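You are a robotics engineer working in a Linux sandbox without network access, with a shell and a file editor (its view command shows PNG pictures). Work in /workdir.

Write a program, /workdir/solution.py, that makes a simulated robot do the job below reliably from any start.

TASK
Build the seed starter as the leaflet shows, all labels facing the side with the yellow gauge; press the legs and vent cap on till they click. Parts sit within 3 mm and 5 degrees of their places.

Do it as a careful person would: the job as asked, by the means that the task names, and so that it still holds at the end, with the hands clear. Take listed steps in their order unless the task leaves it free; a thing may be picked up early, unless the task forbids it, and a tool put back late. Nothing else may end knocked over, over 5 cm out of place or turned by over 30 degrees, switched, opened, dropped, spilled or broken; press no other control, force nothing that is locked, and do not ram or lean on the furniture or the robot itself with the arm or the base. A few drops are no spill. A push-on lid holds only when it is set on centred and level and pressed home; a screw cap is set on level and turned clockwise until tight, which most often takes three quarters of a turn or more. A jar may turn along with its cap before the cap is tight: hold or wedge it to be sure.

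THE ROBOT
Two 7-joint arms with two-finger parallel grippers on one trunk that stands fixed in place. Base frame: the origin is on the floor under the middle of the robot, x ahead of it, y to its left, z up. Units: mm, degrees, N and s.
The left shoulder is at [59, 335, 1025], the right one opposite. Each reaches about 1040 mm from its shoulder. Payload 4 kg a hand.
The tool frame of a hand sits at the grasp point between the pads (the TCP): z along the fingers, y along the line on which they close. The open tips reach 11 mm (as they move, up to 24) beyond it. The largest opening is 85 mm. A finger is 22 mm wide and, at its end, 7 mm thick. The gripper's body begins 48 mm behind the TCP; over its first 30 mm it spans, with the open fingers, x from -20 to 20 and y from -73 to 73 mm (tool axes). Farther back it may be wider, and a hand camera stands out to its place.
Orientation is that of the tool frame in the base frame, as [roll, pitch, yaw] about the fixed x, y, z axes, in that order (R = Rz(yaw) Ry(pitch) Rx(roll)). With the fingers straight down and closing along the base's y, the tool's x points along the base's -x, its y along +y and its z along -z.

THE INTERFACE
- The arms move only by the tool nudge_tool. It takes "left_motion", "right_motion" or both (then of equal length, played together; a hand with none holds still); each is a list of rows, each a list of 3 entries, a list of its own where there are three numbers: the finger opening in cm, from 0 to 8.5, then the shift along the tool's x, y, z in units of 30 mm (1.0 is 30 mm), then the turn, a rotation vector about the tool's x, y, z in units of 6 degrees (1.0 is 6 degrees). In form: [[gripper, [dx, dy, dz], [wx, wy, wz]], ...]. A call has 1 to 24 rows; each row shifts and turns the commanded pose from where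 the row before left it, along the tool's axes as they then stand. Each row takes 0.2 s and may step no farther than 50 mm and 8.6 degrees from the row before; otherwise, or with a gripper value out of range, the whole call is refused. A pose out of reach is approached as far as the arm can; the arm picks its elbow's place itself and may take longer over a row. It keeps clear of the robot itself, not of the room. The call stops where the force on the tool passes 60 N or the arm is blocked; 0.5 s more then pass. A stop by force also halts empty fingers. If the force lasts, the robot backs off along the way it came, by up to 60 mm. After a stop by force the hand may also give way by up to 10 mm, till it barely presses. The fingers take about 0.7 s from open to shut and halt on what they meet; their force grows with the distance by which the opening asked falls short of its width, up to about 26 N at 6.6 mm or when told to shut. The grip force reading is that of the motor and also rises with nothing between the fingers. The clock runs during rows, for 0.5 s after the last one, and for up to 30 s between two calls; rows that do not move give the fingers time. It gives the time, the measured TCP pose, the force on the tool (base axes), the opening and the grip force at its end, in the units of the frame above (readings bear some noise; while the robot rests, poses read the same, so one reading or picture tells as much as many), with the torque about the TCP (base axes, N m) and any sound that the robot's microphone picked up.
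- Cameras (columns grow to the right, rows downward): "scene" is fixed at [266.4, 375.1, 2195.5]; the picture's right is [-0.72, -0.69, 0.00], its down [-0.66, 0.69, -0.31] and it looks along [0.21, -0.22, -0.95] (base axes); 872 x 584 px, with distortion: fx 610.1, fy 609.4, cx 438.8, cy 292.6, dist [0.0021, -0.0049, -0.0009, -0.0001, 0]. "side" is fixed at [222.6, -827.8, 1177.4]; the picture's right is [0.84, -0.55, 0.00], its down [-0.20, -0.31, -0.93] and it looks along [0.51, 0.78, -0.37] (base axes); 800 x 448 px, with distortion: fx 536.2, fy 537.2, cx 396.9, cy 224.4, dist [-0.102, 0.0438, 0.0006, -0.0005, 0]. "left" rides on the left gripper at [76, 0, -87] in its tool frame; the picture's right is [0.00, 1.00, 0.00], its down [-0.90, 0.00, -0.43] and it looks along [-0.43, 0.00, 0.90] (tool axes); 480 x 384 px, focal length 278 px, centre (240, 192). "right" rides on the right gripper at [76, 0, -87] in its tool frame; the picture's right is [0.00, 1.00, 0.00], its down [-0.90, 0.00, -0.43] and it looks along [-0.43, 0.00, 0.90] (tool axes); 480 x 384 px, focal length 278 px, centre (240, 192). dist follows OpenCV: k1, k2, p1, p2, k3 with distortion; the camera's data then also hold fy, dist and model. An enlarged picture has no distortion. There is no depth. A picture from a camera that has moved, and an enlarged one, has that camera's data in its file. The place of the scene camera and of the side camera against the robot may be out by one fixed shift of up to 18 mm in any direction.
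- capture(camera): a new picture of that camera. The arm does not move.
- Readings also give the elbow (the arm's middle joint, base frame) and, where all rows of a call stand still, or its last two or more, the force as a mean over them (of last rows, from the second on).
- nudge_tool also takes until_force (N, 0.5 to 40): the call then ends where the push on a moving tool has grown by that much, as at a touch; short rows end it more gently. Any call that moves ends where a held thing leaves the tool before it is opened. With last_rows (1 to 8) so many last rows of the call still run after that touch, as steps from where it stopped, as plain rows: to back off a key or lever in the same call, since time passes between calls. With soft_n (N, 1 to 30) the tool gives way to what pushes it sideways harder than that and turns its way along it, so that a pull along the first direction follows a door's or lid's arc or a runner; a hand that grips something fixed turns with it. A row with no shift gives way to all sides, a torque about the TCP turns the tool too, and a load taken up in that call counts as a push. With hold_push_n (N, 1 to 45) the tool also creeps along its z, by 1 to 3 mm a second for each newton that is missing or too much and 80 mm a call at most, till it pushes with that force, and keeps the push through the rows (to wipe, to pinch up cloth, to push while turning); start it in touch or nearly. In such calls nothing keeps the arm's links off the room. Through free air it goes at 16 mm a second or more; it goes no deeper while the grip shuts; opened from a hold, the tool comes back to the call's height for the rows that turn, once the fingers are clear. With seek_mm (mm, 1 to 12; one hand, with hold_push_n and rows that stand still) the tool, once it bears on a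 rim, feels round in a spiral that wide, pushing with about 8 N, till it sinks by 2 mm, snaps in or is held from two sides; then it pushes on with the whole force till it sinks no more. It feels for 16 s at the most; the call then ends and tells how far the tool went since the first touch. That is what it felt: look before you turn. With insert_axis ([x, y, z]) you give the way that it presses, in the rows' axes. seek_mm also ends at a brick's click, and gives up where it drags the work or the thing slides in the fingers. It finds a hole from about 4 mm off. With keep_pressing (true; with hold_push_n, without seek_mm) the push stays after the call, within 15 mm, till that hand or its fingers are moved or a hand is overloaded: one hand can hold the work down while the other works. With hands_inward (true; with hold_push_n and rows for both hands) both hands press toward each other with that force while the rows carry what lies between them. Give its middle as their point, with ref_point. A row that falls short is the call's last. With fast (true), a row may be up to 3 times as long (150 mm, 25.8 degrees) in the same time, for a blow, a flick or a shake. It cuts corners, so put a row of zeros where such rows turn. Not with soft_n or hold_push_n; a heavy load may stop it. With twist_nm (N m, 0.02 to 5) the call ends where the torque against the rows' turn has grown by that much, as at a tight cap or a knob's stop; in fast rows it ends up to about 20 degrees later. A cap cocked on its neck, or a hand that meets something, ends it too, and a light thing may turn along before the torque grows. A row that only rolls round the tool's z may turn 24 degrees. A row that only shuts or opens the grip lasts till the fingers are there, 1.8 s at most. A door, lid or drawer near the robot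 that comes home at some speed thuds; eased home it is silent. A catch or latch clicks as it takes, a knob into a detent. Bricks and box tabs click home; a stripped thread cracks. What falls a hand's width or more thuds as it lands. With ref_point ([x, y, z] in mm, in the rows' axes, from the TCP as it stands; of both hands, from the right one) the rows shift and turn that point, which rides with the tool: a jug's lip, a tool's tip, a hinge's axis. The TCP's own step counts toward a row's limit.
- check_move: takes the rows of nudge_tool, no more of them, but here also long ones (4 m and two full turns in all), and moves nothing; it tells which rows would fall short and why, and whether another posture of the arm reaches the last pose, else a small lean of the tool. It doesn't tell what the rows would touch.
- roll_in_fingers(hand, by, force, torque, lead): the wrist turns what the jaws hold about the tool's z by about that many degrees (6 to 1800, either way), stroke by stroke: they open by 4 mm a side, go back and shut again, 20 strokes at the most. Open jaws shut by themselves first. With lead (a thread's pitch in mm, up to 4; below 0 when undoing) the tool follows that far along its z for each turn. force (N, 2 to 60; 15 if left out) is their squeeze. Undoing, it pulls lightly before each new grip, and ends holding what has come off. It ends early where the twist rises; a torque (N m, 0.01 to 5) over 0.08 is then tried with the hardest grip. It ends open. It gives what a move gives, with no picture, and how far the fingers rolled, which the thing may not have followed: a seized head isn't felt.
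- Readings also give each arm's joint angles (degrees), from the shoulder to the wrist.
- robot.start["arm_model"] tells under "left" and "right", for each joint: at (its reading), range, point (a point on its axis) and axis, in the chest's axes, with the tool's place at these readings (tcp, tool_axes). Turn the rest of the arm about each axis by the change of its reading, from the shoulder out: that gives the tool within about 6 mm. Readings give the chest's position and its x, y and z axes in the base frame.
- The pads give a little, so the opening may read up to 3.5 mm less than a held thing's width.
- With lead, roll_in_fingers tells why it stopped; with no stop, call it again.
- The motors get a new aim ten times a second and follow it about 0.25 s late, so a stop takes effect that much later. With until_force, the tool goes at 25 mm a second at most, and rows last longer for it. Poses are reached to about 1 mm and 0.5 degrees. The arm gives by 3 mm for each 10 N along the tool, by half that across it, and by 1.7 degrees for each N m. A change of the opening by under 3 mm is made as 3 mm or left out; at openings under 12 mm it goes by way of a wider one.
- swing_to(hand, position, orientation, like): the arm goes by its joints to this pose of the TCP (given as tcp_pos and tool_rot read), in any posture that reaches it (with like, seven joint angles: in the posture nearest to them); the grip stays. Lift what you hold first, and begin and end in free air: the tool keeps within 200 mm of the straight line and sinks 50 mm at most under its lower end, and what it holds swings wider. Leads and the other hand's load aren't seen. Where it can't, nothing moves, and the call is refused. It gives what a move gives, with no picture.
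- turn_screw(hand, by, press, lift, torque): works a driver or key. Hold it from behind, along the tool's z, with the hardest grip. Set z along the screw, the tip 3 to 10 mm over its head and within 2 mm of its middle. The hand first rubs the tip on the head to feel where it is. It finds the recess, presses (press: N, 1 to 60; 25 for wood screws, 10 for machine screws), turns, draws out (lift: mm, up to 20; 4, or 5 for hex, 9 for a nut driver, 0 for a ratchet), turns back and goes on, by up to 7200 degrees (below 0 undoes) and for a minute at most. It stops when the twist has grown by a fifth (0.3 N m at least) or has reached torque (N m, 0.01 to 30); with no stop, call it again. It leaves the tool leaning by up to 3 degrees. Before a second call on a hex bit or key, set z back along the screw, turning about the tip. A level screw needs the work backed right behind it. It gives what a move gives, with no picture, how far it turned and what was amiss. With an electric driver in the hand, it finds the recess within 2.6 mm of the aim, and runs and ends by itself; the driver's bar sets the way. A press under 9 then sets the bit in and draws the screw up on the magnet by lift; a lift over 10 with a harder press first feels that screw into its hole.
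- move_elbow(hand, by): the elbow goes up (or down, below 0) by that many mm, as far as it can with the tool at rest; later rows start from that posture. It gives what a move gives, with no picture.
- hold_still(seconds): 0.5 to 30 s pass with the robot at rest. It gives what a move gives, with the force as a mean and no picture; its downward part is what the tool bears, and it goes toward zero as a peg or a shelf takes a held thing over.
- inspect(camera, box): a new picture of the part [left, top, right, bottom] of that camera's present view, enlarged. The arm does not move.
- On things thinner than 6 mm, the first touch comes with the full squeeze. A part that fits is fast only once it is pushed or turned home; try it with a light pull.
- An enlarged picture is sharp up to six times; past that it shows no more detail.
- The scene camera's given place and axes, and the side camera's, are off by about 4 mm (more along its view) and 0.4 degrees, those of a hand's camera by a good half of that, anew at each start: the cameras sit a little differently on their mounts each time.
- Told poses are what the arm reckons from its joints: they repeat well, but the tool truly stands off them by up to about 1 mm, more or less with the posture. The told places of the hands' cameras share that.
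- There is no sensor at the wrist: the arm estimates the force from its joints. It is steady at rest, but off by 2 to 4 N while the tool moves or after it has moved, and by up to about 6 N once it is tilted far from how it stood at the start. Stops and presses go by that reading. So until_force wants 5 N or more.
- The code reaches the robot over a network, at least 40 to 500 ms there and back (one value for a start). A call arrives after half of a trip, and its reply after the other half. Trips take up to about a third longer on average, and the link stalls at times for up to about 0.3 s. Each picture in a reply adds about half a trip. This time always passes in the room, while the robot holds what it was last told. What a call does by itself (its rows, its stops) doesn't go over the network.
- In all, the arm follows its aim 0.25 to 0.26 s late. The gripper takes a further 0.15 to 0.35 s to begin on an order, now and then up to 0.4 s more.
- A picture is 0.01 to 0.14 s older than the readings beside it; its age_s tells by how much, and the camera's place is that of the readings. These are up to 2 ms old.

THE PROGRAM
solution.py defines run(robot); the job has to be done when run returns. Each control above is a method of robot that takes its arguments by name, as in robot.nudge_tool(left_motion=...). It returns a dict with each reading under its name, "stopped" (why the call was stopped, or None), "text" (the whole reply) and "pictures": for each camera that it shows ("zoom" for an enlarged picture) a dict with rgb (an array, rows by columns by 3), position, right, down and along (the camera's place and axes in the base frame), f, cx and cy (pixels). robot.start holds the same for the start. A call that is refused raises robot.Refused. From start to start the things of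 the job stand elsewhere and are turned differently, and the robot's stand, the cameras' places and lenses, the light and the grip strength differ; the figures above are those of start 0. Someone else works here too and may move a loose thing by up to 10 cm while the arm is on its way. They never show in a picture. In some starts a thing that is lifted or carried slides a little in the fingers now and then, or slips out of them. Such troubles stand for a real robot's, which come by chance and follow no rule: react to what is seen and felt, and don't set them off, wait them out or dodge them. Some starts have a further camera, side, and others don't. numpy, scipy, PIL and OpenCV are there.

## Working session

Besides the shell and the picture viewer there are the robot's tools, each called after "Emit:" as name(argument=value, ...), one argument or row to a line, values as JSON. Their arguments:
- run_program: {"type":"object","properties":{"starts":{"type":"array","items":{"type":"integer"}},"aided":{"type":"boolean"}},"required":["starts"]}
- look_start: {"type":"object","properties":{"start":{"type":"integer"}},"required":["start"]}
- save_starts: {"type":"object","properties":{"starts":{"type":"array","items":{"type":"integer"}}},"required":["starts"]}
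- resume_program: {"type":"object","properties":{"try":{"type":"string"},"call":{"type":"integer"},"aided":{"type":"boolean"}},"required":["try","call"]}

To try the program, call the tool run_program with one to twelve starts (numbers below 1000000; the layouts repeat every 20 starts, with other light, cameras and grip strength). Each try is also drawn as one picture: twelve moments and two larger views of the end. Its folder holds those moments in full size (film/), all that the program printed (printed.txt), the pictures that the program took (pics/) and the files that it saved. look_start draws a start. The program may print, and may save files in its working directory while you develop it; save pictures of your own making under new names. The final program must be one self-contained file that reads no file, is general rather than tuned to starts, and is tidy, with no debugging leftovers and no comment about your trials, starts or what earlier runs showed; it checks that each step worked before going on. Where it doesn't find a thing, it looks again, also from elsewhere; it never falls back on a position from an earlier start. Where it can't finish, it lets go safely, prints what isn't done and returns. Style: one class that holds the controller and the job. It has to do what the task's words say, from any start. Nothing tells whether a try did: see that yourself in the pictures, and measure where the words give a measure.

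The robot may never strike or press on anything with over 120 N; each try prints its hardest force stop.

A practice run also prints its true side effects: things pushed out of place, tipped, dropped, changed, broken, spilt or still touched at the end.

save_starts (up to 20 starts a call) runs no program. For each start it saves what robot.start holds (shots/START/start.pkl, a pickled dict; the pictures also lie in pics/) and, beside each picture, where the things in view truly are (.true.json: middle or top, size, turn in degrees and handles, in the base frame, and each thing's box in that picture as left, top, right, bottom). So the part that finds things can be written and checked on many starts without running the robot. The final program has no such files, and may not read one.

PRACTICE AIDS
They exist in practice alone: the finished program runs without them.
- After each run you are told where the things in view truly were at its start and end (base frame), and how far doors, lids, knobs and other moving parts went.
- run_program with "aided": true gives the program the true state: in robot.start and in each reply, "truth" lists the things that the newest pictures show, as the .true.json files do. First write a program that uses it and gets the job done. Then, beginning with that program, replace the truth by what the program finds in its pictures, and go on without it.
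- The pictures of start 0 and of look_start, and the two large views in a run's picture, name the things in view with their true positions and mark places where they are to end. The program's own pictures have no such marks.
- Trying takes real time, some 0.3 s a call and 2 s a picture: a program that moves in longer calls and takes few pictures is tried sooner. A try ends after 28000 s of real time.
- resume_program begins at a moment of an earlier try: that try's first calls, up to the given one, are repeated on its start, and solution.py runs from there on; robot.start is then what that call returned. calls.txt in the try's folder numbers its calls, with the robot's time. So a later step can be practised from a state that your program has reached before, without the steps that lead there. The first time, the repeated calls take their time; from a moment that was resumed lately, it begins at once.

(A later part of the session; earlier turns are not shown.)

```bash
cd /workdir && cat src/40_vision.py src/45_survey.py
```

```text
    # ------------------------------------------------------------------------------- pictures

    def unpack(self, shot, camera):
        """A picture with its camera's pose as corrected by the calibration."""
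        told = np.eye(4)
        told[:3] = np.c_[shot["right"], shot["down"], shot["along"], shot["position"]]
        picture = Record(rgb=cv2.GaussianBlur(np.asarray(shot["rgb"], np.float32), (0, 0), 0.6),
                         focal=np.array([shot["f"], shot.get("fy", shot["f"])]),
                         centre=np.array([shot["cx"], shot["cy"]]) - 0.5,
                         camera=camera, told=told, screens=[])
        if camera in HANDS:
            # The readings and the pictures tell a hand's place with a steady offset between them.
            offset = (told @ inverse(CAMERA_MOUNT) - self.tool(camera))[:3, 3]
            self.offset[camera] = 0.7 * self.offset.get(camera, offset) + 0.3 * offset
            told[:3, 3] -= self.offset[camera]
            picture.pose = told @ self.camera_error[camera]
            picture.screens = hand_screens(told @ inverse(CAMERA_MOUNT), self.opening(camera))
        else:
            picture.pose = self.camera_error[camera] @ told
        return picture

    def capture(self, camera):
        return self.unpack(self.robot.capture(camera=camera)["pictures"][camera], camera)

    def enlarge(self, camera, low, high):
        reply = self.robot.inspect(camera=camera, box=[int(round(v)) for v in (*low, *high)])
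        return self.unpack(reply["pictures"]["zoom"], camera)

    def close_up(self, hand, points, margin=6.0):
        """The hand camera's picture, enlarged to the part that shows the points."""
        view = self.view_from(hand, self.tool(hand), self.opening(hand))
        pixels, depth = self.project(view, points)
        size = np.array(view.rgb.shape[1::-1])
        pad = margin * view.focal[0] / np.median(depth)
        low, high = np.clip([pixels.min(0) - pad, pixels.max(0) + pad], 0, size)
        half = size / 2 * np.clip(((high - low) / size).max(), 1 / 6, 1)
        if half[0] > 0.45 * size[0]:
            return self.capture(hand)
        middle = np.clip((low + high) / 2, half, size - half)
        return self.enlarge(hand, middle - half, middle + half)

    def view_from(self, hand, tool, opening):
        """The geometry of the picture that a hand would take at a pose."""
        view = Record(**vars(self.lens[hand]))
        view.pose = tool @ CAMERA_MOUNT @ self.camera_error[hand]
        view.screens = hand_screens(tool, opening)
        return view

    @staticmethod
    def project(picture, points):
        seen = (points - picture.pose[:3, 3]) @ picture.pose[:3, :3]
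        depth = np.maximum(seen[..., 2], 1.0)
        return seen[..., :2] / depth[..., None] * picture.focal + picture.centre, depth

    @staticmethod
    def sample(picture, pixels):
        pixels = pixels.astype(np.float32)
        return cv2.remap(picture.rgb, pixels[..., 0], pixels[..., 1], cv2.INTER_LINEAR,
                         borderMode=cv2.BORDER_REPLICATE)

    def in_sight(self, picture, points, screens=()):
        """Which points lie in the picture and behind none of the screens' boxes."""
        pixels, _ = self.project(picture, points)
        seen = ((pixels > 3) & (pixels < np.array(picture.rgb.shape[1::-1]) - 4)).all(-1)
        for pose, boxes in list(screens) + picture.screens:
            local = inverse(pose)
            eye = carried(local, picture.pose[:3, 3])
            seen &= crossing(boxes + np.repeat((-0.8, 0.8), 3), eye,
                             carried(local, points) - eye) > 1
        return seen

    # -------------------------------------------------------------- fitting models to edges

    def outline(self, picture, kind, pose, screens=()):
        """Visible points of a thing's outlines (own frame), their normals and their pieces."""
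        edges = SHAPES[kind].edges
        pixels = [self.project(picture, carried(pose, piece.points))[0] for piece in edges]
        corners = [cv2.convexHull(each.astype(np.float32), returnPoints=False)[:, 0]
                   for each in pixels]
        eye = carried(inverse(pose), picture.pose[:3, 3])
        sides = []
        for each, index in zip(pixels, corners):
            run = each[np.roll(index, -1)] - each[index]
            length = np.linalg.norm(run, axis=1) + 1e-9
            sides.append((each[index], np.c_[run[:, 1], -run[:, 0]] / length[:, None], length))
        points, normals, pieces = [np.zeros((0, 3))], [np.zeros((0, 2))], [np.zeros(0, int)]
        for number, (piece, index) in enumerate(zip(edges, corners)):
            aloft = eye - piece.points[-1]
            if piece.facing and aloft[2] < 0.5 * np.linalg.norm(aloft):
                continue
            _, normal, length = sides[number]
            way = np.r_[0, np.cumsum(length)]
            stops = np.arange(1.0, way[-1], np.clip(way[-1] / 160, 2, 12))
            side = np.searchsorted(way, stops) - 1
            share = ((stops - way[side]) / length[side])[:, None]
            point = ((1 - share) * piece.points[index][side]
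                     + share * piece.points[np.roll(index, -1)][side])
            pixel = self.project(picture, carried(pose, point))[0]
            keep = np.ones(len(point), bool)
            for other in (*piece.within, *piece.beyond):
                start, outward, _ = sides[other]
                inside = (((pixel[:, None] - start) * outward).sum(-1) < 0).all(1)
                keep &= inside == (other in piece.within)
            points.append(point[keep])
            normals.append(normal[side][keep])
            pieces.append(np.full(keep.sum(), number))
        points, normals, pieces = np.vstack(points), np.vstack(normals), np.concatenate(pieces)
        seen = self.in_sight(picture, carried(pose, points), screens)
        return points[seen], normals[seen], pieces[seen]

    def profiles(self, picture, kind, pose, pivot, screens, reach):
        """Colours and edge strengths across the outline, and how it moves with the pose."""
        points, normals, pieces = self.outline(picture, kind, pose, screens)
        if len(points) < 4:
            return None
        world = carried(pose, points)
        pixels, depth = self.project(picture, world)
        scale = picture.focal[0] / np.median(depth)
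        half = int(np.ceil(reach * scale)) + 7
        across = np.arange(-half, half + 1.0)
        line = pixels[:, None] + normals[:, None] * across[:, None]
        along = np.c_[-normals[:, 1], normals[:, 0]][:, None]
        colours = np.mean([self.sample(picture, line + along * k) for k in (-2, -1, 0, 1, 2)], 0)
        logs = np.log(colours + 8)
        drop = np.zeros_like(logs)
        drop[:, 2:-2] = (logs[:, :-4] + logs[:, 1:-3] - logs[:, 3:-1] - logs[:, 4:]) / 2
        strength = np.zeros(drop.shape[:2])
        for number in np.unique(pieces):
            tints = SHAPES[kind].edges[number].tints
            strength[pieces == number] = (drop[pieces == number] @ tints).max(-1)
        local = carried(inverse(pivot), world)
        slopes = np.stack([
            ((self.project(picture, carried(pivot @ pose_at(step[:3], step[3:]), local))[0]
              - pixels) * normals).sum(1) for step in np.eye(6) * 0.01], 1) / 0.01
        return Record(colours=colours, strength=np.maximum(strength, 0), slopes=slopes,
                      half=half, scale=scale, pieces=pieces)

    @staticmethod
    def edge_places(cut, window):
        """Offsets of the edges next to the outline, where inner and outer colour mix evenly."""
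        across = np.arange(-cut.half, cut.half + 1)
        rows = np.arange(len(cut.strength))
        nearness = np.exp(-0.5 * (across / window) ** 2) * (abs(across) <= cut.half - 4)
        peak = (np.sqrt(cut.strength) * nearness).argmax(1)
        peak = np.clip(peak, 4, 2 * cut.half - 4)
        patch = cut.colours[rows[:, None], peak[:, None] + np.arange(-3, 4)]
        change = patch[:, 0] - patch[:, -1]
        steps = np.maximum((-np.diff(patch, axis=1) * change[:, None]).sum(-1), 0) ** 2 + 1e-6
        offsets = across[peak] + steps @ np.arange(-2.5, 3) / steps.sum(1)
        return offsets, np.clip(cut.strength[rows, peak], 0, 1)

    def fit(self, pictures, kind, guess, spread, pivot=None, screens=()):
        """The pose of a thing from its outlines, with the share of them that really show.

        `spread` tells how far the guess may be out: three shifts and three turns about the
        axes of `pivot`, which are by default the base's, through the thing's middle.
        """
        spread = np.array(spread, float)
        if pivot is None:
            pivot = upright(carried(guess, (0, 0, SHAPES[kind].height / 2)))
        hold = inverse(pivot) @ guess
        size = np.linalg.norm(carried(hold, SHAPES[kind].points), axis=1).max()
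        reach = 2 * np.hypot(spread[:3].max(), size * np.radians(spread[3:].max()))
        draws = np.random.default_rng(0).normal(size=(1500, 6))
        change, score = np.zeros(6), 0.0
        for stage, share in enumerate((1, 0.5, 0.2, 0.1, 0.05, 0, 0, 0)):
            here = pivot @ pose_at(change[:3], change[3:])
            cuts = [self.profiles(picture, kind, here @ hold, here, screens,
                                  max(reach * share, 1.5)) for picture in pictures]
            cuts = [cut for cut in cuts if cut]
            if not cuts:
                return guess, 0.0
            if stage < 3:
                trials = np.vstack([np.zeros(6), draws * spread * share])
                merit = sum(self.support(cut, trials, reach * share / 12) for cut in cuts)
                merit = merit / len(cuts) - 0.008 * (((change + trials) / spread) ** 2).sum(1)
                change = change + trials[merit.argmax()]
                continue
            found = [self.edge_places(cut, max(reach * share, 0.5) * cut.scale + 1.5)
                     for cut in cuts]
            offsets, weights = (np.concatenate(each) for each in zip(*found))
            slopes = np.vstack([cut.slopes for cut in cuts])
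            noise = np.concatenate([np.full(len(cut.slopes), 0.4 + 0.08 * cut.scale)
                                    for cut in cuts])
            step = np.zeros(6)
            for slack in (4, 2, 1, 1):
                miss = (offsets - slopes @ step) / noise
                trust = 0.25 * weights ** 2 / (1 + (miss / slack) ** 2) / noise ** 2
                step = np.linalg.solve(slopes.T * trust @ slopes + np.diag(spread ** -2.0),
                                       slopes.T * trust @ offsets - change / spread ** 2)
            change = change + step
            score = ((weights > 0.3) & (abs(miss) < 2.5)).sum() / max(len(miss), 25)
        return pivot @ pose_at(change[:3], change[3:]) @ hold, float(score)

    @staticmethod
    def support(cut, trials, blur):
        """Mean edge strength under the outline for each trial change of the pose."""
        width = 2 * int(blur * cut.scale) + 1
        strength = cv2.dilate(np.tanh(cut.strength).astype(np.float32), np.ones((1, width)))
        strength = cv2.blur(strength, (width, 1))
        index = np.clip(np.rint(cut.slopes @ trials.T).astype(int) + cut.half, 0, 2 * cut.half)
        return np.take_along_axis(strength, index, 1).mean(0)

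    # --------------------------------------------------------------------- finding loose things

    def top_view(self, pictures, area, height):
        """The pictures laid out on a level plane, at 2 mm a cell; NaN where none shows it."""
        grid = np.stack(np.meshgrid(np.arange(area[0], area[2], 2.0),
                                    np.arange(area[1], area[3], 2.0), [height]), -1)[:, :, 0]
        colours = np.full(grid.shape, np.nan, np.float32)
        for picture in pictures:
            pixels, depth = self.project(picture, grid)
            seen = ((pixels > 1) & (pixels < np.array(picture.rgb.shape[1::-1]) - 2)).all(-1)
            blur = picture.focal[0] / np.median(depth) * 0.8
            smooth = Record(rgb=cv2.GaussianBlur(picture.rgb, (0, 0), blur))
            colours[seen] = self.sample(smooth, pixels)[seen]
        return np.log(colours + 8)

    @staticmethod
    def table_colour(logs):
        """The commonest light colour of a top view."""
        logs = logs[np.isfinite(logs[..., 0])]
        light = logs.mean(1)
        return np.median(logs[light > np.percentile(light, 70) - 0.25], axis=0)

    def spot(self, pictures, area, kinds):
        """Likely poses of things of these kinds in an area of the table, best first."""
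        views = {height: self.top_view(pictures, area, self.table + height)
                 for height in {0}.union(*(SIGHTS[kind].heights for kind in kinds))}
        if np.isfinite(views[0]).sum() < 3000:
            return {kind: [] for kind in kinds}
        table = self.table_colour(views[0])
        spots = {}
        for kind in kinds:
            mask = np.ones(views[0].shape[:2], np.float32)
            for height in SIGHTS[kind].heights:
                red, green, blue = np.moveaxis(views[height] - table, -1, 0)
                mask *= SIGHTS[kind].colour(red - green, blue - (red + green) / 2,
                                            (red + green + blue) / 3)
            spots[kind] = [(area[0] + 2 * column, area[1] + 2 * row, yaw)
                           for row, column, yaw in self.matches(mask, kind)]
        return spots

    @staticmethod
    def matches(mask, kind):
        """Cells and yaws at which a thing's plan fills the mask and its surroundings do not."""
        look = SIGHTS[kind]
        radius = max(np.linalg.norm(plan, axis=1).max() for plan in look.plan)
        half = int(radius / 2) + 6
        yaws = np.arange(0, look.period, 6 if radius > 60 else 15)
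        best, best_yaw = np.full(mask.shape, -1, np.float32), np.zeros(mask.shape)
        for yaw in yaws:
            stencil = np.zeros((2 * half + 1, 2 * half + 1), np.float32)
            for plans, value in ((look.plan, 1), (look.holes, 0)):
                for plan in plans:
                    corners = (carried(upright((0, 0, 0), yaw), plan)[:, :2] / 2 + half) * 16
                    cv2.fillConvexPoly(stencil, corners.astype(np.int32), value, shift=4)
            around = (cv2.dilate(stencil, np.ones((9, 9))) - cv2.dilate(stencil, np.ones((3, 3))))
            match = cv2.filter2D(mask, -1, stencil / stencil.sum() - 0.8 * around / around.sum(),
                                 borderType=cv2.BORDER_CONSTANT)
            best_yaw[match > best] = yaw
            best = np.maximum(best, match)
        found = []
        while best.max() > look.least and len(found) < COUNTS[kind] + 3:
            row, column = np.unravel_index(best.argmax(), best.shape)
            found.append((row, column, best_yaw[row, column]))
            cv2.circle(best, (int(column), int(row)), int(radius * 0.35), -1, -1)
        return found

    def recognise(self, pictures, kind, spot):
        """A thing of this kind at a spot of the table, with the score of its outlines."""
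        x, y, yaw = spot
        if kind == "leg":
            guesses = [lying((x, y, self.table + 8), yaw + turn, 50) for turn in (90, -90)]
        else:
            guesses = [upright((x, y, self.table + (13 if kind == "deck" else 0)), yaw)]
        pose, score = max((self.fit(pictures, kind, guess, spread_of(kind)) for guess in guesses),
                          key=lambda found: found[1])
        if kind == "pot":
            pose = self.along_slot(pictures, pose)
        return part(kind, pose, score=score)

    def along_slot(self, pictures, pose):
        """A pot's pose, turned so that its dark slot lies along its y axis."""
        line = np.c_[np.zeros(8), [-9, -8, -7, -6, 6, 7, 8, 9], np.full(8, 57.0)]

        def lightness(turned):
            points = carried(turned, line)
            return sum(np.log(self.sample(picture, self.project(picture, points)[0][None])
                              + 8).mean() for picture in pictures
                       if self.in_sight(picture, carried(pose, [(0, 0, 57)]))[0])
        return min((pose, pose @ upright((0, 0, 0), 90)), key=lightness)

    def standing(self):
        """All known things that are in no hand."""
        held = [load.thing for load in self.load.values() if load]
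        return [thing for thing in self.things if not any(thing is each for each in held)]

    def screens(self, thing):
        """What may hide a thing from a camera; of the dome only the chimney does."""
        return [(other.pose, SHAPES[other.kind].boxes[-1 if other.kind == "dome" else 0:])
                for other in self.things
                if other is not thing and np.linalg.norm(other.pose - thing.pose) < 300]

    def views(self, hands, point, distance):
        """Hands with poses and their strain, clear of all things, that look at a point."""
        tools = np.array([tool_pose(point, heading, lean) @ pose_at(
            -carried(CAMERA_MOUNT, (0, -0.15 * distance, distance)))
            for heading in range(-180, 180, 15) for lean in (0, 12, 25, 38, 50)])
        return [(hand, tool, cost) for hand in hands
                for cost, tool in zip(self.strain(hand, tools), tools)
                if cost < 3 and self.aloft(hand, tool)[2, 3] < tool[2, 3] + 5]

    def look_from(self, hand, tool, points):
        """Takes an empty hand to a pose and gives its picture of some points."""
        self.give_way(hand)
        self.grip[hand] = 85.0
        self.travel(hand, tool)
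        return self.close_up(hand, points, 0)

    def sight_tray(self, hand):
        """Pictures of the tray from several sides, each with the pegs and their pixels."""
        arm = azimuth(self.tray.pose[:3, 3] - self.shoulder[hand])
        pegs = np.array([(x, y, 13.6) for x, y in PEG_PLACES])
        sightings = []
        for turn, lean in ((0, 25), (-55, 25), (-100, 0), (55, 25), (100, 0)):
            guess = self.tray.pose
            options = self.views([hand], guess[:3, 3], 285)
            self.require(options, "reaching over the tray")
            _, tool, _ = min(options, key=lambda option: option[2] + (
                (self.heading(hand, option[1]) - arm - turn) / 15) ** 2
                + ((180 - tilt_of(option[1]) - lean) / 20) ** 2)
            picture = self.look_from(hand, tool, carried(guess, ring(250, 0)))
            spots = self.spot([picture], np.tile(guess[:2, 3], 2) + (-200, -240, 200, 240),
                              ["tray"])["tray"]
            if not spots:
                continue
            pose = self.recognise([picture], "tray", spots[0]).pose
            pose, score = self.fit([picture], "tray", pose, (2, 2, 5, 0.4, 0.4, 1))
            if pose[:3, 0] @ guess[:3, 0] < 0:
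                pose = pose @ upright((0, 0, 0), 180)
            if score > 0.6:
                self.tray.pose = upright(pose[:3, 3], turn_of(pose)[2])
                seen = pegs[self.in_sight(picture, carried(pose, pegs))]
                sightings.append((picture, seen, self.project(picture, carried(pose, seen))[0]))
        self.require(len(sightings) > 2, "finding the tray")
        self.note_white([each[0] for each in sightings])
        return sightings

    def sight_pads(self, pictures):
        """A hand camera's view of its own pads, with points on them and their pixels."""
        views = [Record(**{**vars(picture), "pose": CAMERA_MOUNT, "told": CAMERA_MOUNT,
                           "screens": [(np.eye(4), SHAPES["pads"].boxes)]}) for picture in pictures]
        pose, score = self.fit(views, "pads", np.eye(4), (2.5, 2.5, 2.5, 0.2, 0.2, 0.4), np.eye(4))
        self.require(score > 0.4, "seeing the fingers")
        points = np.array(list(product((-10, 10), (-43, 43), [7])))
        return views[0], points, self.project(views[0], carried(pose, points))[0]

    def calibrate(self):
        """Finds the tray's pose, the table's height and how each hand's camera sits."""
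        trays = {hand: self.sight_tray(hand) for hand in HANDS}
        pads = [self.sight_pads([each[0] for each in trays[hand]]) for hand in HANDS]

        def miss(picture, points, pixels):
            picture.pose = picture.told @ self.camera_error[picture.camera]
            return self.project(picture, points)[0] - pixels

        def misses(values):
            self.table = values[2]
            self.tray.pose = upright(values[:3], values[3])
            errors = values[4:].reshape(2, 2, 3)
            self.camera_error.update(zip(HANDS, (pose_at(*error) for error in errors)))
            found = [errors / [[2.3], [0.25]]] + [miss(*each) / 0.4 for each in pads]
            for picture, pegs, pixels in trays["left"] + trays["right"]:
                # The arm's own error shifts a whole picture, which tells less than its shape.
                off = miss(picture, carried(self.tray.pose, pegs), pixels)
                found.append((off - 0.7 * off.mean(0)) / 0.5)
            return np.concatenate([each.ravel() for each in found])
        first = np.r_[self.tray.pose[:3, 3], turn_of(self.tray.pose)[2], np.zeros(12)]
        misses(least_squares(misses, first, loss="soft_l1").x)

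    def gauge_side(self, pictures, tray):
        """The tray's pose, turned so that the yellow gauge lies towards its -x."""
        def yellowness(pose):
            middle = carried(pose, (-100, 0, 0))
            view = self.top_view(pictures, np.tile(middle[:2], 2) + (-25, -25, 25, 25),
                                 self.table + 25)
            return np.nansum(np.maximum(view[..., 1] - view[..., 2] - 0.6, 0))
        return max((tray, tray @ upright((0, 0, 0), 180)), key=yellowness)

    def bench(self):
        """The part of the table that the job takes up."""
        return np.tile(self.tray.pose[:2, 3], 2) + (-260, -660, 400, 660)

    def scene_pictures(self):
        """The scene camera's view of the bench in enlarged pieces."""
        for hand in HANDS:
            self.park(hand)
        whole = self.capture("scene")
        area = self.bench()
        grid = np.array([(x, y, self.table) for x in np.linspace(*area[::2], 12)
                         for y in np.linspace(*area[1::2], 24)])
        pixels, depth = self.project(whole, grid[self.in_sight(whole, grid)])
        size = np.array(whole.rgb.shape[1::-1])
        tile = size * min(whole.focal[0] / np.median(depth), 1.0)
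        low, high = np.maximum(pixels.min(0) - 8, 0), np.minimum(pixels.max(0) + 8, size)
        counts = np.maximum(np.ceil((high - low - tile) / (0.92 * tile)), 0).astype(int) + 1
        corners = [np.minimum(corner, size - tile)
                   for corner in product(*map(np.linspace, low, high - tile, counts))]
        return [self.enlarge("scene", corner, corner + tile) for corner in corners
                if ((pixels > corner) & (pixels < corner + tile)).all(1).sum() > 2]

    def find_tray(self):
        """Locates the tray and makes all three cameras agree about it."""
        for hand in HANDS:
            self.park(hand)
        whole = self.capture("scene")
        area = (250, -500, 1050, 500)
        spots = self.spot([whole], area, ["tray"])["tray"]
        for point in product((550, 750), (-150, 150), [self.table]):
            spots = spots or self.spot(self.look_round(point, 300, 1), area, ["tray"])["tray"]
        self.require(spots, "finding the tray")
        seen = upright((*spots[0][:2], self.table), wrapped(2 * spots[0][2]) / 2)
        self.tray = part("tray", seen, loose=False)
        self.things = [self.tray]
        self.calibrate()
        for hand in HANDS:
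            self.park(hand)
        pixels, _ = self.project(whole, carried(seen, oblong(140, 180, 0)))
        close = [self.enlarge("scene", np.maximum(pixels.min(0), 0), pixels.max(0))]
        for spread in ((7, 7, 12, 0.3, 0.3, 3), (1, 1, 8, 0.2, 0.2, 0.5)):
            seen, _ = self.fit(close, "tray", seen, spread)
        self.camera_error["scene"] = self.tray.pose @ inverse(seen)
        close[0].pose = self.camera_error["scene"] @ close[0].told
        self.tray.pose = self.gauge_side(close, self.tray.pose)
        self.note_white(close)

    def note_white(self, pictures):
        """Notes how the table round the tray shows in a camera, as a standard for colours."""
        area = np.tile(self.tray.pose[:2, 3], 2) + (-190, -280, 150, 280)
        self.white[pictures[0].camera] = self.table_colour(
            self.top_view(pictures, area, self.table))

    def has_room(self, thing):
        """Whether a thing's core is clear of all other known things."""
        corners = SHAPES[thing.kind].corners.reshape(-1, 3)
        core = 0.5 * (corners + corners.mean(0))
        return self.gap(carried(thing.pose, [*core, core.mean(0)]), self.standing()).min() > 0

    def take_stock(self, pictures, area, kinds):
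        """Adds the loose things that the pictures show and that are not known yet."""
        for kind, spots in self.spot(pictures, area, kinds).items():
            missing = self.missing(kind)
            found = [self.recognise(pictures, kind, spot) for spot in spots if missing]
            for thing in sorted(found, key=lambda thing: -thing.score):
                if missing and thing.score > SIGHTS[kind].sure and self.has_room(thing):
                    self.things.append(thing)
                    missing -= 1

    def missing(self, kind):
        return COUNTS[kind] - sum(thing.kind == kind for thing in self.things)

    def forget(self, thing):
        """Takes a thing off the list, and with the rack the labels in it."""
        self.things = [other for other in self.things
                       if other is not thing and not (thing.kind == "rack" and other.slot)]
        self.trail[thing.kind] = thing

    def survey(self):
        """Finds the loose things with the scene camera and forgets those that are gone."""
        pictures = self.scene_pictures()
        for thing in self.standing():
            if thing.loose and thing.kind in SIGHTS and not thing.stray:
                pose, score = self.fit(pictures, thing.kind, thing.pose, spread_of(thing.kind),
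                                       screens=self.screens(thing))
                if score < SIGHTS[thing.kind].sure:
                    self.forget(thing)
                elif np.linalg.norm(pose - thing.pose) > 2.2 * spread_of(thing.kind)[0]:
                    thing.pose, thing.exact = pose, False
        self.take_stock(pictures, self.bench(), [kind for kind in SIGHTS if kind != "tray"])
        return pictures

    def read_rack(self):
        """Looks at the rack and notes which label stands in which of its slots."""
        if self.missing("rack"):
            return
        rack = self.loose("rack")[0]

        def awkwardness(hand, tool, cost):
            slant = np.degrees(np.arcsin((tool @ CAMERA_MOUNT)[:3, 2] @ rack.pose[:3, 0]))
            return cost + ((abs(slant) - 30) / 8) ** 2 + 4 * (tool[:3, 1] @ rack.pose[:3, 0]) ** 2
        options = self.views(HANDS, carried(rack.pose, (0, 0, 50)), 270)
        if not options:
            return
        hand, tool, _ = min(options, key=lambda option: awkwardness(*option))
        picture = self.look_from(hand, tool, carried(rack.pose, skin([box(33, 126, 0, 95)], 500)))
        if not self.refit(picture, rack, (5, 7, 0.5, 0.2, 0.2, 2)):
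            self.forget(rack)
            return
        self.things = [thing for thing in self.things if not thing.slot]
        self.fill_rack(rack)
        for place in RACK_PLACES:
            foot = rack.pose @ pose_at((0, place, RACK_FLOOR))
            face = carried(foot, list(product([0], (-7, -6, 6, 7), (50, 60, 70))))
            red, green, blue = np.median(np.log(self.sample(
                picture, self.project(picture, face)[0][None]) + 8)[0], axis=0)
            tints = red - green - 0.5, green - blue - 0.55, blue - red - 0.2
            kind = LABEL_ORDER[np.argmax(tints)]
            _, score = self.fit([picture], kind, foot, (1.5, 2, 0.5, 1, 2, 2),
                                screens=[(rack.pose, SHAPES["rack"].boxes)])
            if score > 0.5 and self.missing(kind) and self.gap(
                    carried(foot, [(0, 0, 60)]), self.standing())[0] > 8:
                self.things.append(part(kind, foot, exact=True, slot=place))

    def fill_rack(self, rack):
        """Labels in the rack go by their slots, since they lean till they are gripped."""
        rack.pose = upright((*middle_of(rack)[:2], self.table),
                            wrapped(2 * azimuth(rack.pose[:3, 0])) / 2)
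        for label in self.things:
            if label.slot:
                label.pose = rack.pose @ pose_at((0, label.slot, RACK_FLOOR))
```

```bash
cd /workdir && cat src/47_strays.py src/50_plan.py
```

```text
    # ---------------------------------------------------------- finding parts in any position

    def expected(self, picture):
        """For each pixel, the depth and the material of what is known to be there."""
        height, width = picture.rgb.shape[:2]
        pixels = np.stack(np.meshgrid(np.arange(0.5, width, 2), np.arange(0.5, height, 2)), -1)
        rays = np.dstack([(pixels - picture.centre) / picture.focal,
                          np.ones(pixels.shape[:2])]) @ picture.pose[:3, :3].T
        eye = picture.pose[:3, 3]
        depth = (self.table - eye[2]) / np.minimum(rays[..., 2], -0.01)
        material = np.zeros(depth.shape, int)
        names = list(MATERIALS)
        solids = [(pose, boxes + np.repeat((-2, 2), 3), "slate") for pose, boxes in picture.screens]
        for thing in self.standing():
            solids.append((thing.pose, SHAPES[thing.kind].boxes, MADE_OF[thing.kind]))
            if thing.kind == "pot":
                solids.append((thing.pose, np.array([box(25, 25, 60, 61.2)]), "soil"))
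        solids.append((self.tray.pose, np.array([box(5, 24, 0, 31, (-101, 0))]), "yellow"))
        for pose, boxes, name in solids:
            corners = self.project(picture, carried(pose, skin(boxes, 500)))[0] / 2
            (left, top), (right, bottom) = np.clip([corners.min(0), corners.max(0) + 2], 0,
                                                   width).astype(int)
            window = np.s_[top:bottom, left:right]
            hit = crossing(boxes, carried(inverse(pose), eye), rays[window] @ pose[:3, :3])
            material[window][hit < depth[window]] = names.index(name)
            depth[window] = np.minimum(depth[window], hit)
        return (each.repeat(2, 0).repeat(2, 1)[:height, :width] for each in (depth, material))

    def evidence(self, picture, kind):
        """Maps that are 1 where a part's colours show unexplained and -1 where they don't show."""
        red, green, blue = np.moveaxis(np.log(picture.rgb + 8) - self.white[picture.camera], -1, 0)
        tints = np.dstack([red - green, blue - (red + green) / 2, (red + green + blue) / 3])
        shown = np.argmin([(((tints - mean) / spread) ** 2).sum(-1)
                           for mean, spread in MATERIALS.values()], 0)
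        depth, known = self.expected(picture)
        scale = picture.focal[0] / np.median(depth)
        disc = cv2.getStructuringElement(cv2.MORPH_ELLIPSE, (2 * int(2.5 * scale) + 1,) * 2)
        maps = []
        for name in (MADE_OF[kind], "soil")[:1 + (kind == "pot")]:
            number = list(MATERIALS).index(name)
            mask = cv2.morphologyEx((shown == number).astype(np.uint8), cv2.MORPH_CLOSE, disc)
            explained = cv2.dilate((known == number).astype(np.uint8), disc)
            maps.append(np.where(mask, 1.0 - explained, -1.0).astype(np.float32))
        return Record(picture=picture, maps=np.array(maps), depth=depth, scale=scale)

    def clues(self, pictures, kind):
        """Places on the bench where a part's colour shows unexplained, likeliest first."""
        found, area = [], self.bench() + (60, 0, -150, 0)
        last = self.trail.get(kind, self.tray)
        if kind == "dome":
            return [np.r_[middle_of(last)[:2], self.table + 80]]
        size = np.sort(np.ptp(SHAPES[kind].points, axis=0))[1] / 3
        for picture in pictures:
            view = self.evidence(picture, kind)
            mask = np.maximum(view.maps, 0).max(0)
            peaks = (cv2.GaussianBlur(mask, (0, 0), size * view.scale)
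                     - cv2.blur(mask, (int(14 * size * view.scale),) * 2))
            for _ in range(12):
                row, column = np.unravel_index(peaks.argmax(), peaks.shape)
                point = carried(picture.pose, view.depth[row, column] * np.r_[
                    ((column, row) - picture.centre) / picture.focal, 1])
                away = np.hypot(*(point - last.pose[:3, 3])[:2])
                if (peaks[row, column] > 0.12 and point[2] < self.table + 170
                        and (point[:2] > area[:2]).all() and (point[:2] < area[2:]).all()):
                    found.append((away / 400 - peaks[row, column], len(found), point))
                cv2.circle(peaks, (int(column), int(row)), int(5 * size * view.scale), 0, -1)
        return [point for _, _, point in sorted(found)]

    def backing(self, view, maps, points, layers=0):
        """The evidence at points; none where something known hides them."""
        pixels, depth = self.project(view.picture, points)
        size = np.array(view.depth.shape[::-1])
        column, row = np.moveaxis(np.clip(pixels + 0.5, 0, size - 1).astype(int), -1, 0)
        seen = ((pixels > 0) & (pixels < size - 1)).all(-1) & (depth < view.depth[row, column] + 9)
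        return maps[layers, row, column] * seen

    def cover(self, views, blurred, kind, middles, turns):
        """For each trial pose, how much of the part's area lies on its colours."""
        hull = patches(kind)
        across = turns.as_matrix().transpose(0, 2, 1).astype(np.float32)
        points, normals = hull.points @ across + middles[:, None], hull.normals @ across
        total = -np.maximum(self.table - 2 - points[..., 2].min(1), 0) / 40
        for view, maps in zip(views, blurred):
            facing = normals @ unit(view.picture.pose[:3, 3] - middles)[..., None]
            total = total + 4 / len(views) * np.mean(
                np.maximum(facing[..., 0], 0) * self.backing(view, maps, points, hull.soil), 1)
        return total

    def match_colours(self, pictures, kind, point):
        """Poses near a point at which a part covers its colours in all pictures, best first."""
        views = [self.evidence(picture, kind) for picture in pictures]
        chance = self.chance
        size = np.linalg.norm(patches(kind).points, axis=1).max()

        def blurred(width):
            return [np.array([cv2.GaussianBlur(each, (0, 0), width * view.scale)
                              for each in view.maps]) for view in views]
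        middles = (chance.uniform((-1, -1, 0), (1, 1, 1), (60000, 3)) * (30 + size, 30 + size, 170)
                   + (*point[:2], self.table))
        rough = blurred(size / 8)
        merit = sum(self.backing(view, maps.max(0)[None] + 0.5, middles)
                    for view, maps in zip(views, rough))
        middles = middles[np.argsort(-merit)[:500]].repeat(6, 0)
        turns = Rotation.random(len(middles), random_state=chance)
        best = np.argsort(-self.cover(views, rough, kind, middles, turns))[:48]
        middles, turns = middles[best], turns[best]
        for share in np.repeat((1, 0.6, 0.35, 0.2, 0.1, 0.05), 3):
            steps = chance.normal(size=(len(middles), 24, 6)) * share
            steps[:, 0] = 0
            steps = steps.reshape(-1, 6)
            index = np.arange(len(middles)).repeat(24)
            middles = middles[index] + steps[:, :3] * size / 6
            turns = Rotation.from_rotvec(steps[:, 3:] * 0.35) * turns[index]
            merit = self.cover(views, blurred(size * share / 12), kind, middles, turns)
            best = merit.reshape(-1, 24).argmax(1) + np.arange(0, len(merit), 24)
            best = best[np.argsort(-merit[best])[:max(len(best) - 2, 1)]]
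            middles, turns = middles[best], turns[best]
        return merit[best[0]], [
            pose_at(middle, turn) @ pose_at((0, 0, -SHAPES[kind].height / 2))
            for middle, turn in zip(middles, turns.as_rotvec(degrees=True))]

    def likely_poses(self, pictures, kind, point):
        """Guesses at the pose of a part near a point, and how far they may be out."""
        if kind == "dome":
            # It has no colour to go by, but it comes down about as it was last seen.
            yaw = azimuth(self.trail.get(kind, self.tray).pose[:3, 0])
            return [upright((point[0] + x, point[1] + y, self.table + z), yaw) for x, y, z in
                    product((-20, 0, 20), (-20, 0, 20), (0, 55, 80))], (9, 9, 8, 5, 5, 6)
        merit, poses = self.match_colours(pictures, kind, point)
        middle = pose_at(UP * SHAPES[kind].height / 2)
        flip = middle @ pose_at(turn=(180, 0, 0)) @ inverse(middle)
        guesses = []
        for pose in poses if merit > 0.2 else ():
            if len(guesses) < 6 and all(pose[:3, 2] @ other[:3, 2] < 0.98 for other in guesses):
                guesses += [pose, pose @ flip]
        if kind in LABEL_ORDER:
            # Colours hardly tell how a label is rolled; most often it lies on a face.
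            guesses += [pose @ upright((0, 0, 0), azimuth(pose[2, :3])) for pose in guesses]
        return guesses, (1.5, 1.5, 1.5, 3, 3, 3)

    def identify(self, pictures, kind, point):
        """The part that the pictures show near a point, however it lies, or None."""
        guesses, spread = self.likely_poses(pictures, kind, point)
        screens = self.screens(part(kind, upright(point)))
        thing = None
        for guess in guesses:
            pose, score = self.fit(pictures, kind, guess, spread, None, screens)
            score -= max(self.table - 2 - carried(pose, SHAPES[kind].points)[:, 2].min(), 0) / 10
            if score > (thing.score if thing else 0.5):
                thing = part(kind, pose, exact=True, stray=True, score=score)
        if thing and kind == "pot":
            thing.pose = self.along_slot(pictures, thing.pose)
        return thing

    def look_round(self, point, radius, count):
        """Hand pictures of a place, each from a side that differs from those before."""
        around = ring(radius, 0) + point
        screens = self.screens(part(None, upright(point)))
        options = []
        for hand, tool, cost in self.views(HANDS, point, 230 + 0.6 * radius):
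            view = self.view_from(hand, tool, 85)
            seen = self.in_sight(view, ring(20, 10)[::4] + point, screens).mean()
            options.append(Record(hand=hand, tool=tool, side=unit(view.pose[:3, 3] - point),
                                  cost=cost + 5 * (1 - seen)))
        pictures, sides = [], []

        def demerit(option):
            apart = angle_between(np.array(sides or [UP]), option.side).min()
            return (option.cost + 2 * self.parked[option.hand]
                    + (max(40 - apart, 0) / 4 if sides else apart / 8))
        while options and len(pictures) < count:
            best = min(options, key=demerit)
            options = [option for option in options if option.side @ best.side < 0.99]
            sides.append(best.side)
            pictures.append(self.look_from(best.hand, best.tool, np.r_[around, around + 40 * UP]))
        return pictures

    def examine(self, kind, point):
        """Looks at a place from three sides and adds the part that shows there, if any."""
        size = np.linalg.norm(patches(kind).points, axis=1).max()
        pictures = self.look_round(point, 40 + size, 3)
        thing = len(pictures) > 1 and self.identify(pictures, kind, point)
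        if thing and (kind == "dome" or self.has_room(thing)):
            self.things.append(thing)

    def glances(self, kind):
        """Pictures in which a missing part may show: of its last place, then of the whole bench."""
        last = self.trail.get(kind)
        if last and not last.stray:
            yield self.look_round(np.r_[middle_of(last)[:2], self.table + 20], 200, 1)
        pictures = self.survey()
        if kind in LABEL_ORDER:
            self.read_rack()
        yield pictures
        for y, x in product((-440, -220, 0, 220, 440), (-90, 90)):
            point = self.tray.pose[:3, 3] + (x, y, 0)
            pictures = self.look_round(point, 200, 1)
            if pictures and kind in SIGHTS:
                self.take_stock(pictures, np.tile(point[:2], 2) + (-250, -250, 250, 250), [kind])
            yield pictures

    def search(self, kind):
        """Looks for the missing parts of a kind till all are known or no place is left."""
        if kind in LABEL_ORDER and self.missing("rack"):
            self.survey()
            self.read_rack()
        visited = []
        for pictures in self.glances(kind) if self.missing(kind) else ():
            for point in self.clues(pictures, kind)[:4] if self.missing(kind) else ():
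                if self.missing(kind) and all(np.linalg.norm(point - other) > 40
                                              for other in visited):
                    visited.append(point)
                    self.examine(kind, point)
            if not self.missing(kind):
                return
    # ------------------------------------------------------------------------ choosing grasps

    def strain(self, hand, tools):
        """How hard poses are for an arm with its elbow up; infinite where it cannot."""
        wrist = self.wrist(hand, tools)
        span = np.linalg.norm(wrist, axis=-1)
        droop = np.arccos(np.clip((span ** 2 + FOREARM ** 2 - UPPER_ARM ** 2)
                                  / (2 * span * FOREARM), -1, 1))
        pitch = (np.arcsin(wrist[..., 2] / span) - droop)[..., None]
        outward = unit(wrist * (1, 1, 0))
        forearm, across = np.cos(pitch) * outward + np.sin(pitch) * UP, np.cross(UP, outward)
        hinge = unit(np.cross(forearm, tools[..., :3, 2]))
        roll, bend, twist = (angle_between(*pair) for pair in (
            (hinge, across), (forearm, tools[..., :3, 2]), (hinge, -tools[..., :3, 1])))
        excess = [(span - 680) / 30, (380 - span) / 50, (roll - 55) / 15, (bend - 95) / 10,
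                  (28 - bend) / 10, (twist - 90) / 40]
        able = ((span < LONGEST_SPAN - 2) & (span > 290) & (roll < 90) & (bend < 112)
                & (twist < 155))
        return np.where(able, (np.maximum(excess, 0) ** 2).sum(0), np.inf)

    def effort(self, hand, tools, lift):
        """The strain of poses together with that of the way straight up from them."""
        above = tools.copy()
        above[..., 2, 3] += lift
        strain = np.maximum(self.strain(hand, tools), self.strain(hand, above))
        _, slant, rise = np.moveaxis(tools[..., 2, :3], -1, 0)
        return np.where((rise < -0.5) & (abs(slant) < 0.72), strain + (slant / 0.3) ** 2, np.inf)

    @staticmethod
    def gap(points, things):
        """The distance of each point from the nearest of the things."""
        points = np.asarray(points, float)
        nearest = np.full(len(points), np.inf)
        for thing in things:
            local = carried(inverse(thing.pose), points)[:, None]
            boxes = SHAPES[thing.kind].boxes
            outside = np.maximum(np.maximum(boxes[:, :3] - local, local - boxes[:, 3:]), 0)
            nearest = np.minimum(nearest, np.sqrt((outside ** 2).sum(-1).min(-1)))
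        return nearest

    def crowding(self, tool, opening, thing):
        """How close the hand comes to all else but a thing; infinite where it would touch."""
        fingers, body = (carried(tool, points) for points in hand_points(round(opening)))
        near = [other for other in self.standing()
                if other is not getattr(thing, "original", thing)
                and np.linalg.norm(other.pose[:2, 3] - tool[:2, 3]) < 330]
        top = max(carried(other.pose, SHAPES[other.kind].points)[:, 2].max()
                  for other in near + [self.tray]) + 25
        finger_gap = self.gap(fingers[fingers[:, 2] < top], near).min(initial=np.inf)
        body_gap = min(self.gap(body[body[:, 2] < top], near).min(initial=np.inf),
                       body[:, 2].min() - self.table, self.leaflet_gap(tool, body))
        if finger_gap < 0.8 or body_gap < 6 or fingers[:, 2].min() < self.table - 1.5:
            return np.inf
        return (max(5 - finger_gap, 0) / 2) ** 2 + (max(20 - body_gap, 0) / 8) ** 2

    def leaflet_gap(self, tool, points):
        """The leaflet leans back from behind the tray and from behind all that lies there."""
        tray = self.tray.pose[:3, 3]
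        foot = max(tray[0] + 135, tool[0, 3] + 45)
        points = points[abs(points[:, 1] - tray[1]) < 260]
        return (0.77 * (foot - points[:, 0]) + 0.64 * (points[:, 2] - self.table)).min(
            initial=np.inf)

    def grasps(self, thing):
        """Ways to hold a thing as it stands now, as tool poses in its own frame."""
        around = range(0, 360, 15)
        if thing.kind == "leg":
            return [grasp((0, 0, LEG_HOLD), heading, lean, 16) for lean in LEANS
                    for heading in around]
        if thing.kind == "deck":
            depth = np.clip(self.table + 2.5 - thing.pose[2, 3], -7, 0)
            return [grasp((x, 0, depth), heading, lean, width, cost) for lean in LEANS
                    for x, width, cost, headings in ((0, 24, 0, (90, 270)), (29, 72, 1, (0, 180)),
                                                     (-29, 72, 1, (0, 180)))
                    for heading in headings]
        if thing.kind == "pot":
            return [grasp((0, 0, 48), heading, lean, 50) for lean in LEANS
                    for heading in (0, 90, 180, 270)]
        if thing.kind == "dome":
            return [grasp((0, 0, 88), heading, lean, 30) for lean in LEANS for heading in around]
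        if thing.kind == "cap":
            return [grasp((0, 0, 2), heading, lean, 38) for lean in LEANS for heading in around]
        return [grasp((0, 0, LABEL_HOLD), heading, lean, width, cost) for lean in LEANS
                for width, cost, headings in ((2.2, 0, (90, 270)), (18, 1.5, (0, 180)))
                for heading in headings]

    @staticmethod
    def sides(thing):
        """The sides of a thing from which it can be pinched and on which it can lie."""
        top = azimuth(thing.pose[2, :3])
        return {"leg": [top], "cap": top + np.arange(0, 360, 30), "deck": [], "dome": []}.get(
            thing.kind, range(0, 360, 90))

    def pinches(self, thing):
        """Ways to hold a thing that has toppled, as tool poses in its own frame."""
        found = []
        for side in self.sides(thing):
            # Where on the axis, how far past it the tips reach, the width and the cost.
            if thing.kind == "leg":
                holds = [(z, 7, 16, abs(z - 12) / 15) for z in (-2, 3, 7, 20, 33, 42)]
                found += [grasp((0, y, -7), heading + skew, lean, 50,
                                1 + abs(y) / 6 + abs(skew) / 4, side_frame(25, side))
                          for y, skew in product((-6, 0, 6), (-15, -8, 0, 8, 15))
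                          if y * skew <= 0 for heading in (90, 270) for lean in LEANS]
            elif thing.kind == "cap":
                holds = [(8, 6, 38, 0), (-2, 14, 38, 0), (18, 14, 38, 0)]
            elif thing.kind == "pot":
                holds = [(38, 14, 48, 0), (44, 0, 48, 1)]
            elif side % 180:
                holds = [(z, 4, 2.2, 1) for z in (15, 40, 65)]
            else:
                holds = [(z, -1.1, 18, abs(z - 30) / 40) for z in (18, 30, 43, 56, 68)]
            # Upright fingers ride over the edges of a flat thing, leaning ones catch them.
            found += [grasp((0, 0, -depth), heading, lean, width, cost, side_frame(z, side),
                            depth < 0) for z, depth, width, cost in holds
                      for heading in (0, 180) for lean in (*LEANS, 55) if lean or depth >= 0]
        return found

    def giving_grasps(self, thing):
        """Pinches near the foot of a slender thing, which leave its top to the other hand."""
        found = []
        for each in self.pinches(thing):
            (camera, _, ahead), height = each.tool[2, :3], each.pivot[2, 3]
            if (0 < height < (10 if thing.kind == "leg" else 35) and 15 < each.width < 20
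                    and (-0.05 if camera > 0 else -0.27) < ahead < 0.52):
                each.cost += camera > 0
                found.append(each)
        return found

    def plan(self, thing, grasps, seats, hands=HANDS, fetch=True, dues=0.0):
        """The easiest clear way to take a thing and to set it on one of the seats, or None.

        `dues` are what it will cost to go on from each of the seats.
        """
        options = []
        tools = np.reshape([each.tool for each in grasps], (-1, 4, 4))
        for hand in hands:
            costs = np.array([each.cost for each in grasps])[:, None] + dues
            if fetch:
                costs = costs + self.effort(hand, thing.pose @ tools, 60)[:, None]
            if seats:
                costs = costs + self.effort(hand, np.array(seats)[None] @ tools[:, None],
                                            ENTRY[thing.kind] + 15)
            options += [(costs[index], hand, *index) for index in zip(*np.where(costs < 30))]
        best, least, plays, patience = None, np.inf, {}, 800
        for cost, hand, number, place in sorted(options):
            if cost >= least or not patience:
                break
            hold = grasps[number]
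            if fetch and number not in plays:
                plays[number] = self.best_play(thing, hold)
            crowd, play = plays.get(number, (0, 16))
            cost, drop = cost + crowd, 0.0
            if seats and cost < least:
                crowd, drop = min(
                    (self.crowding(raised(seats[place] @ hold.tool, drop), hold.width + 5, thing)
                     + drop / 5, drop) for drop in ((0, 10) if thing.kind == "pot" else (0,)))
                cost, patience = cost + crowd, patience - 1
            if cost < least:
                least = cost
                best = Record(cost=cost, hand=hand, grasp=hold, play=play, drop=drop,
                              seat=seats[place] if seats else None, taker=None, aside=False)
        return best

    def best_play(self, thing, hold):
        """The crowding of a grasp with the widest opening that suits the place.

        Grasps like those that have just failed count as more crowded.
        """
        tool = thing.pose @ hold.tool
        failures = sum(np.linalg.norm((tool - tried)[:3, 3]) < 15
                       and abs(tool[:3, 1] @ tried[:3, 1]) > 0.9 for tried in self.tried)
        best = (np.inf, 0)
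        for play in (16, 10, 5):
            opening = np.clip(hold.width + play, 12, 85)
            best = min(best, (self.crowding(tool, opening, thing) + (16 - play) / 8, play))
            if best[0] < 0.7:
                break
        return best[0] + 8 * failures, best[1]

    @staticmethod
    def like_seats(thing, seat):
        """All poses that are as good as a seat; a label from the rack keeps its front."""
        count = 1 if thing.slot else SHAPES[thing.kind].turns or 24
        return [seat @ upright((0, 0, 0), 360 * k / count) for k in range(count)]

    def plan_hand_over(self, thing, seats):
        """One hand lifts a lying thing, the other takes it over upright and seats it."""
        height, width = (LEG_HOLD, 16) if thing.kind == "leg" else (LABEL_HOLD, 18)
        taking = [grasp((0, 0, height), 0, lean, width) for lean in (0, 10, 20, 30, 38)]
        giving, plans = self.giving_grasps(thing), []
        for giver in HANDS:
            plan = self.plan(thing, giving, None, [giver])
            taker = plan and self.plan(thing, taking, seats, [other_hand(giver)], fetch=False)
            if taker:
                plan.taker, plan.cost = taker, plan.cost + 2 * taker.cost
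                plans.append(plan)
        return min(plans, key=lambda plan: plan.cost, default=None)

    def rests(self, thing):
        """Poses in which a thing can be left where there is room; legs stay inside the tray."""
        model = SHAPES[thing.kind]
        others = [other for other in self.standing() if other is not thing] + self.shunned
        spots = [carried(self.tray.pose, (-15, y, TRAY_FLOOR)) for y in (0, -50, 50)]
        if thing.kind != "leg":
            spots = []
            for side in (-1, 1):
                grid = carried(self.tray.pose, [(x, side * y, 0) for x in range(-120, 90, 20)
                                                for y in range(200, 410, 20)])
                room = np.minimum.reduce([self.gap(grid + 8 * UP, others),
                                          grid[:, 0] - self.tray.pose[0, 3] + 230])
                room = np.minimum(room, np.ptp(model.points) / 2 + 70)
                spots.append(grid[np.argmax(room - abs(grid[:, 0] - 540) / 8 - np.linalg.norm(
                    grid - thing.pose[:3, 3], axis=1) / 25)])
        attitudes = [] if thing.kind in LABEL_ORDER else [np.eye(4)]
        if thing.kind in SLENDER or tilt_of(thing.pose) > 45:
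            attitudes += [lying((0, 0, 0), 0, model.height, side) for side in self.sides(thing)]
        places = []
        for spot, attitude, yaw in product(spots, attitudes, range(0, 360, 30)):
            place = upright(spot - UP * carried(attitude, model.points)[:, 2].min(), yaw) @ attitude
            outline = carried(place, model.skin)
            outline = outline[outline[:, 2] > spot[2] + 12 * (thing.kind == "leg") - 1]
            if (outline[:, 0].min() > self.tray.pose[0, 3] - 195
                    and self.gap(outline, others).min() > 10):
                places.append(place)
        return places

    def plan_aside(self, thing, seats):
        """A way to move a thing to a clear place from where it can be taken better."""
        places, dues = self.rests(thing), []
        for place in places:
            ghost = Record(kind=thing.kind, pose=place, original=thing)
            on_edge = thing.kind in LABEL_ORDER and abs(place[2, 1]) > 0.5
            if on_edge or (tilt_of(place) > 45 and thing.kind not in SLENDER):
                # It is still to be raised or to fall flat, best with its top towards the robot.
                dues.append(12 + 2 * place[0, 2])
            else:
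                onward = self.plan_direct(ghost, seats)
                dues.append(2 + onward.cost if onward else np.inf)
        grasps = self.pinches(thing) if tilt_of(thing.pose) > 35 else []
        grasps += self.grasps(thing) if tilt_of(thing.pose) < 55 else []
        plan = self.plan(thing, grasps, places, dues=np.array(dues)) if places else None
        if plan:
            plan.aside = True
        return plan

    def plan_direct(self, thing, seats):
        if tilt_of(thing.pose) < 45:
            return self.plan(thing, self.grasps(thing), seats)
        return self.plan_hand_over(thing, seats) if thing.kind in SLENDER else None

    def route(self, things, seat):
        """The best first move to bring one of the things to a seat, with that thing."""
        plans = []
        for planner in (self.plan_direct, self.plan_aside):
            plans += [(plan, thing) for thing in things
                      for plan in [planner(thing, self.like_seats(thing, seat))] if plan]
            if any(plan.cost < 6 for plan, _ in plans):
                break
        return min(plans, default=(None, None), key=lambda each: each[0].cost
                   + np.linalg.norm((each[1].pose - seat)[:2, 3]) / 60)
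```

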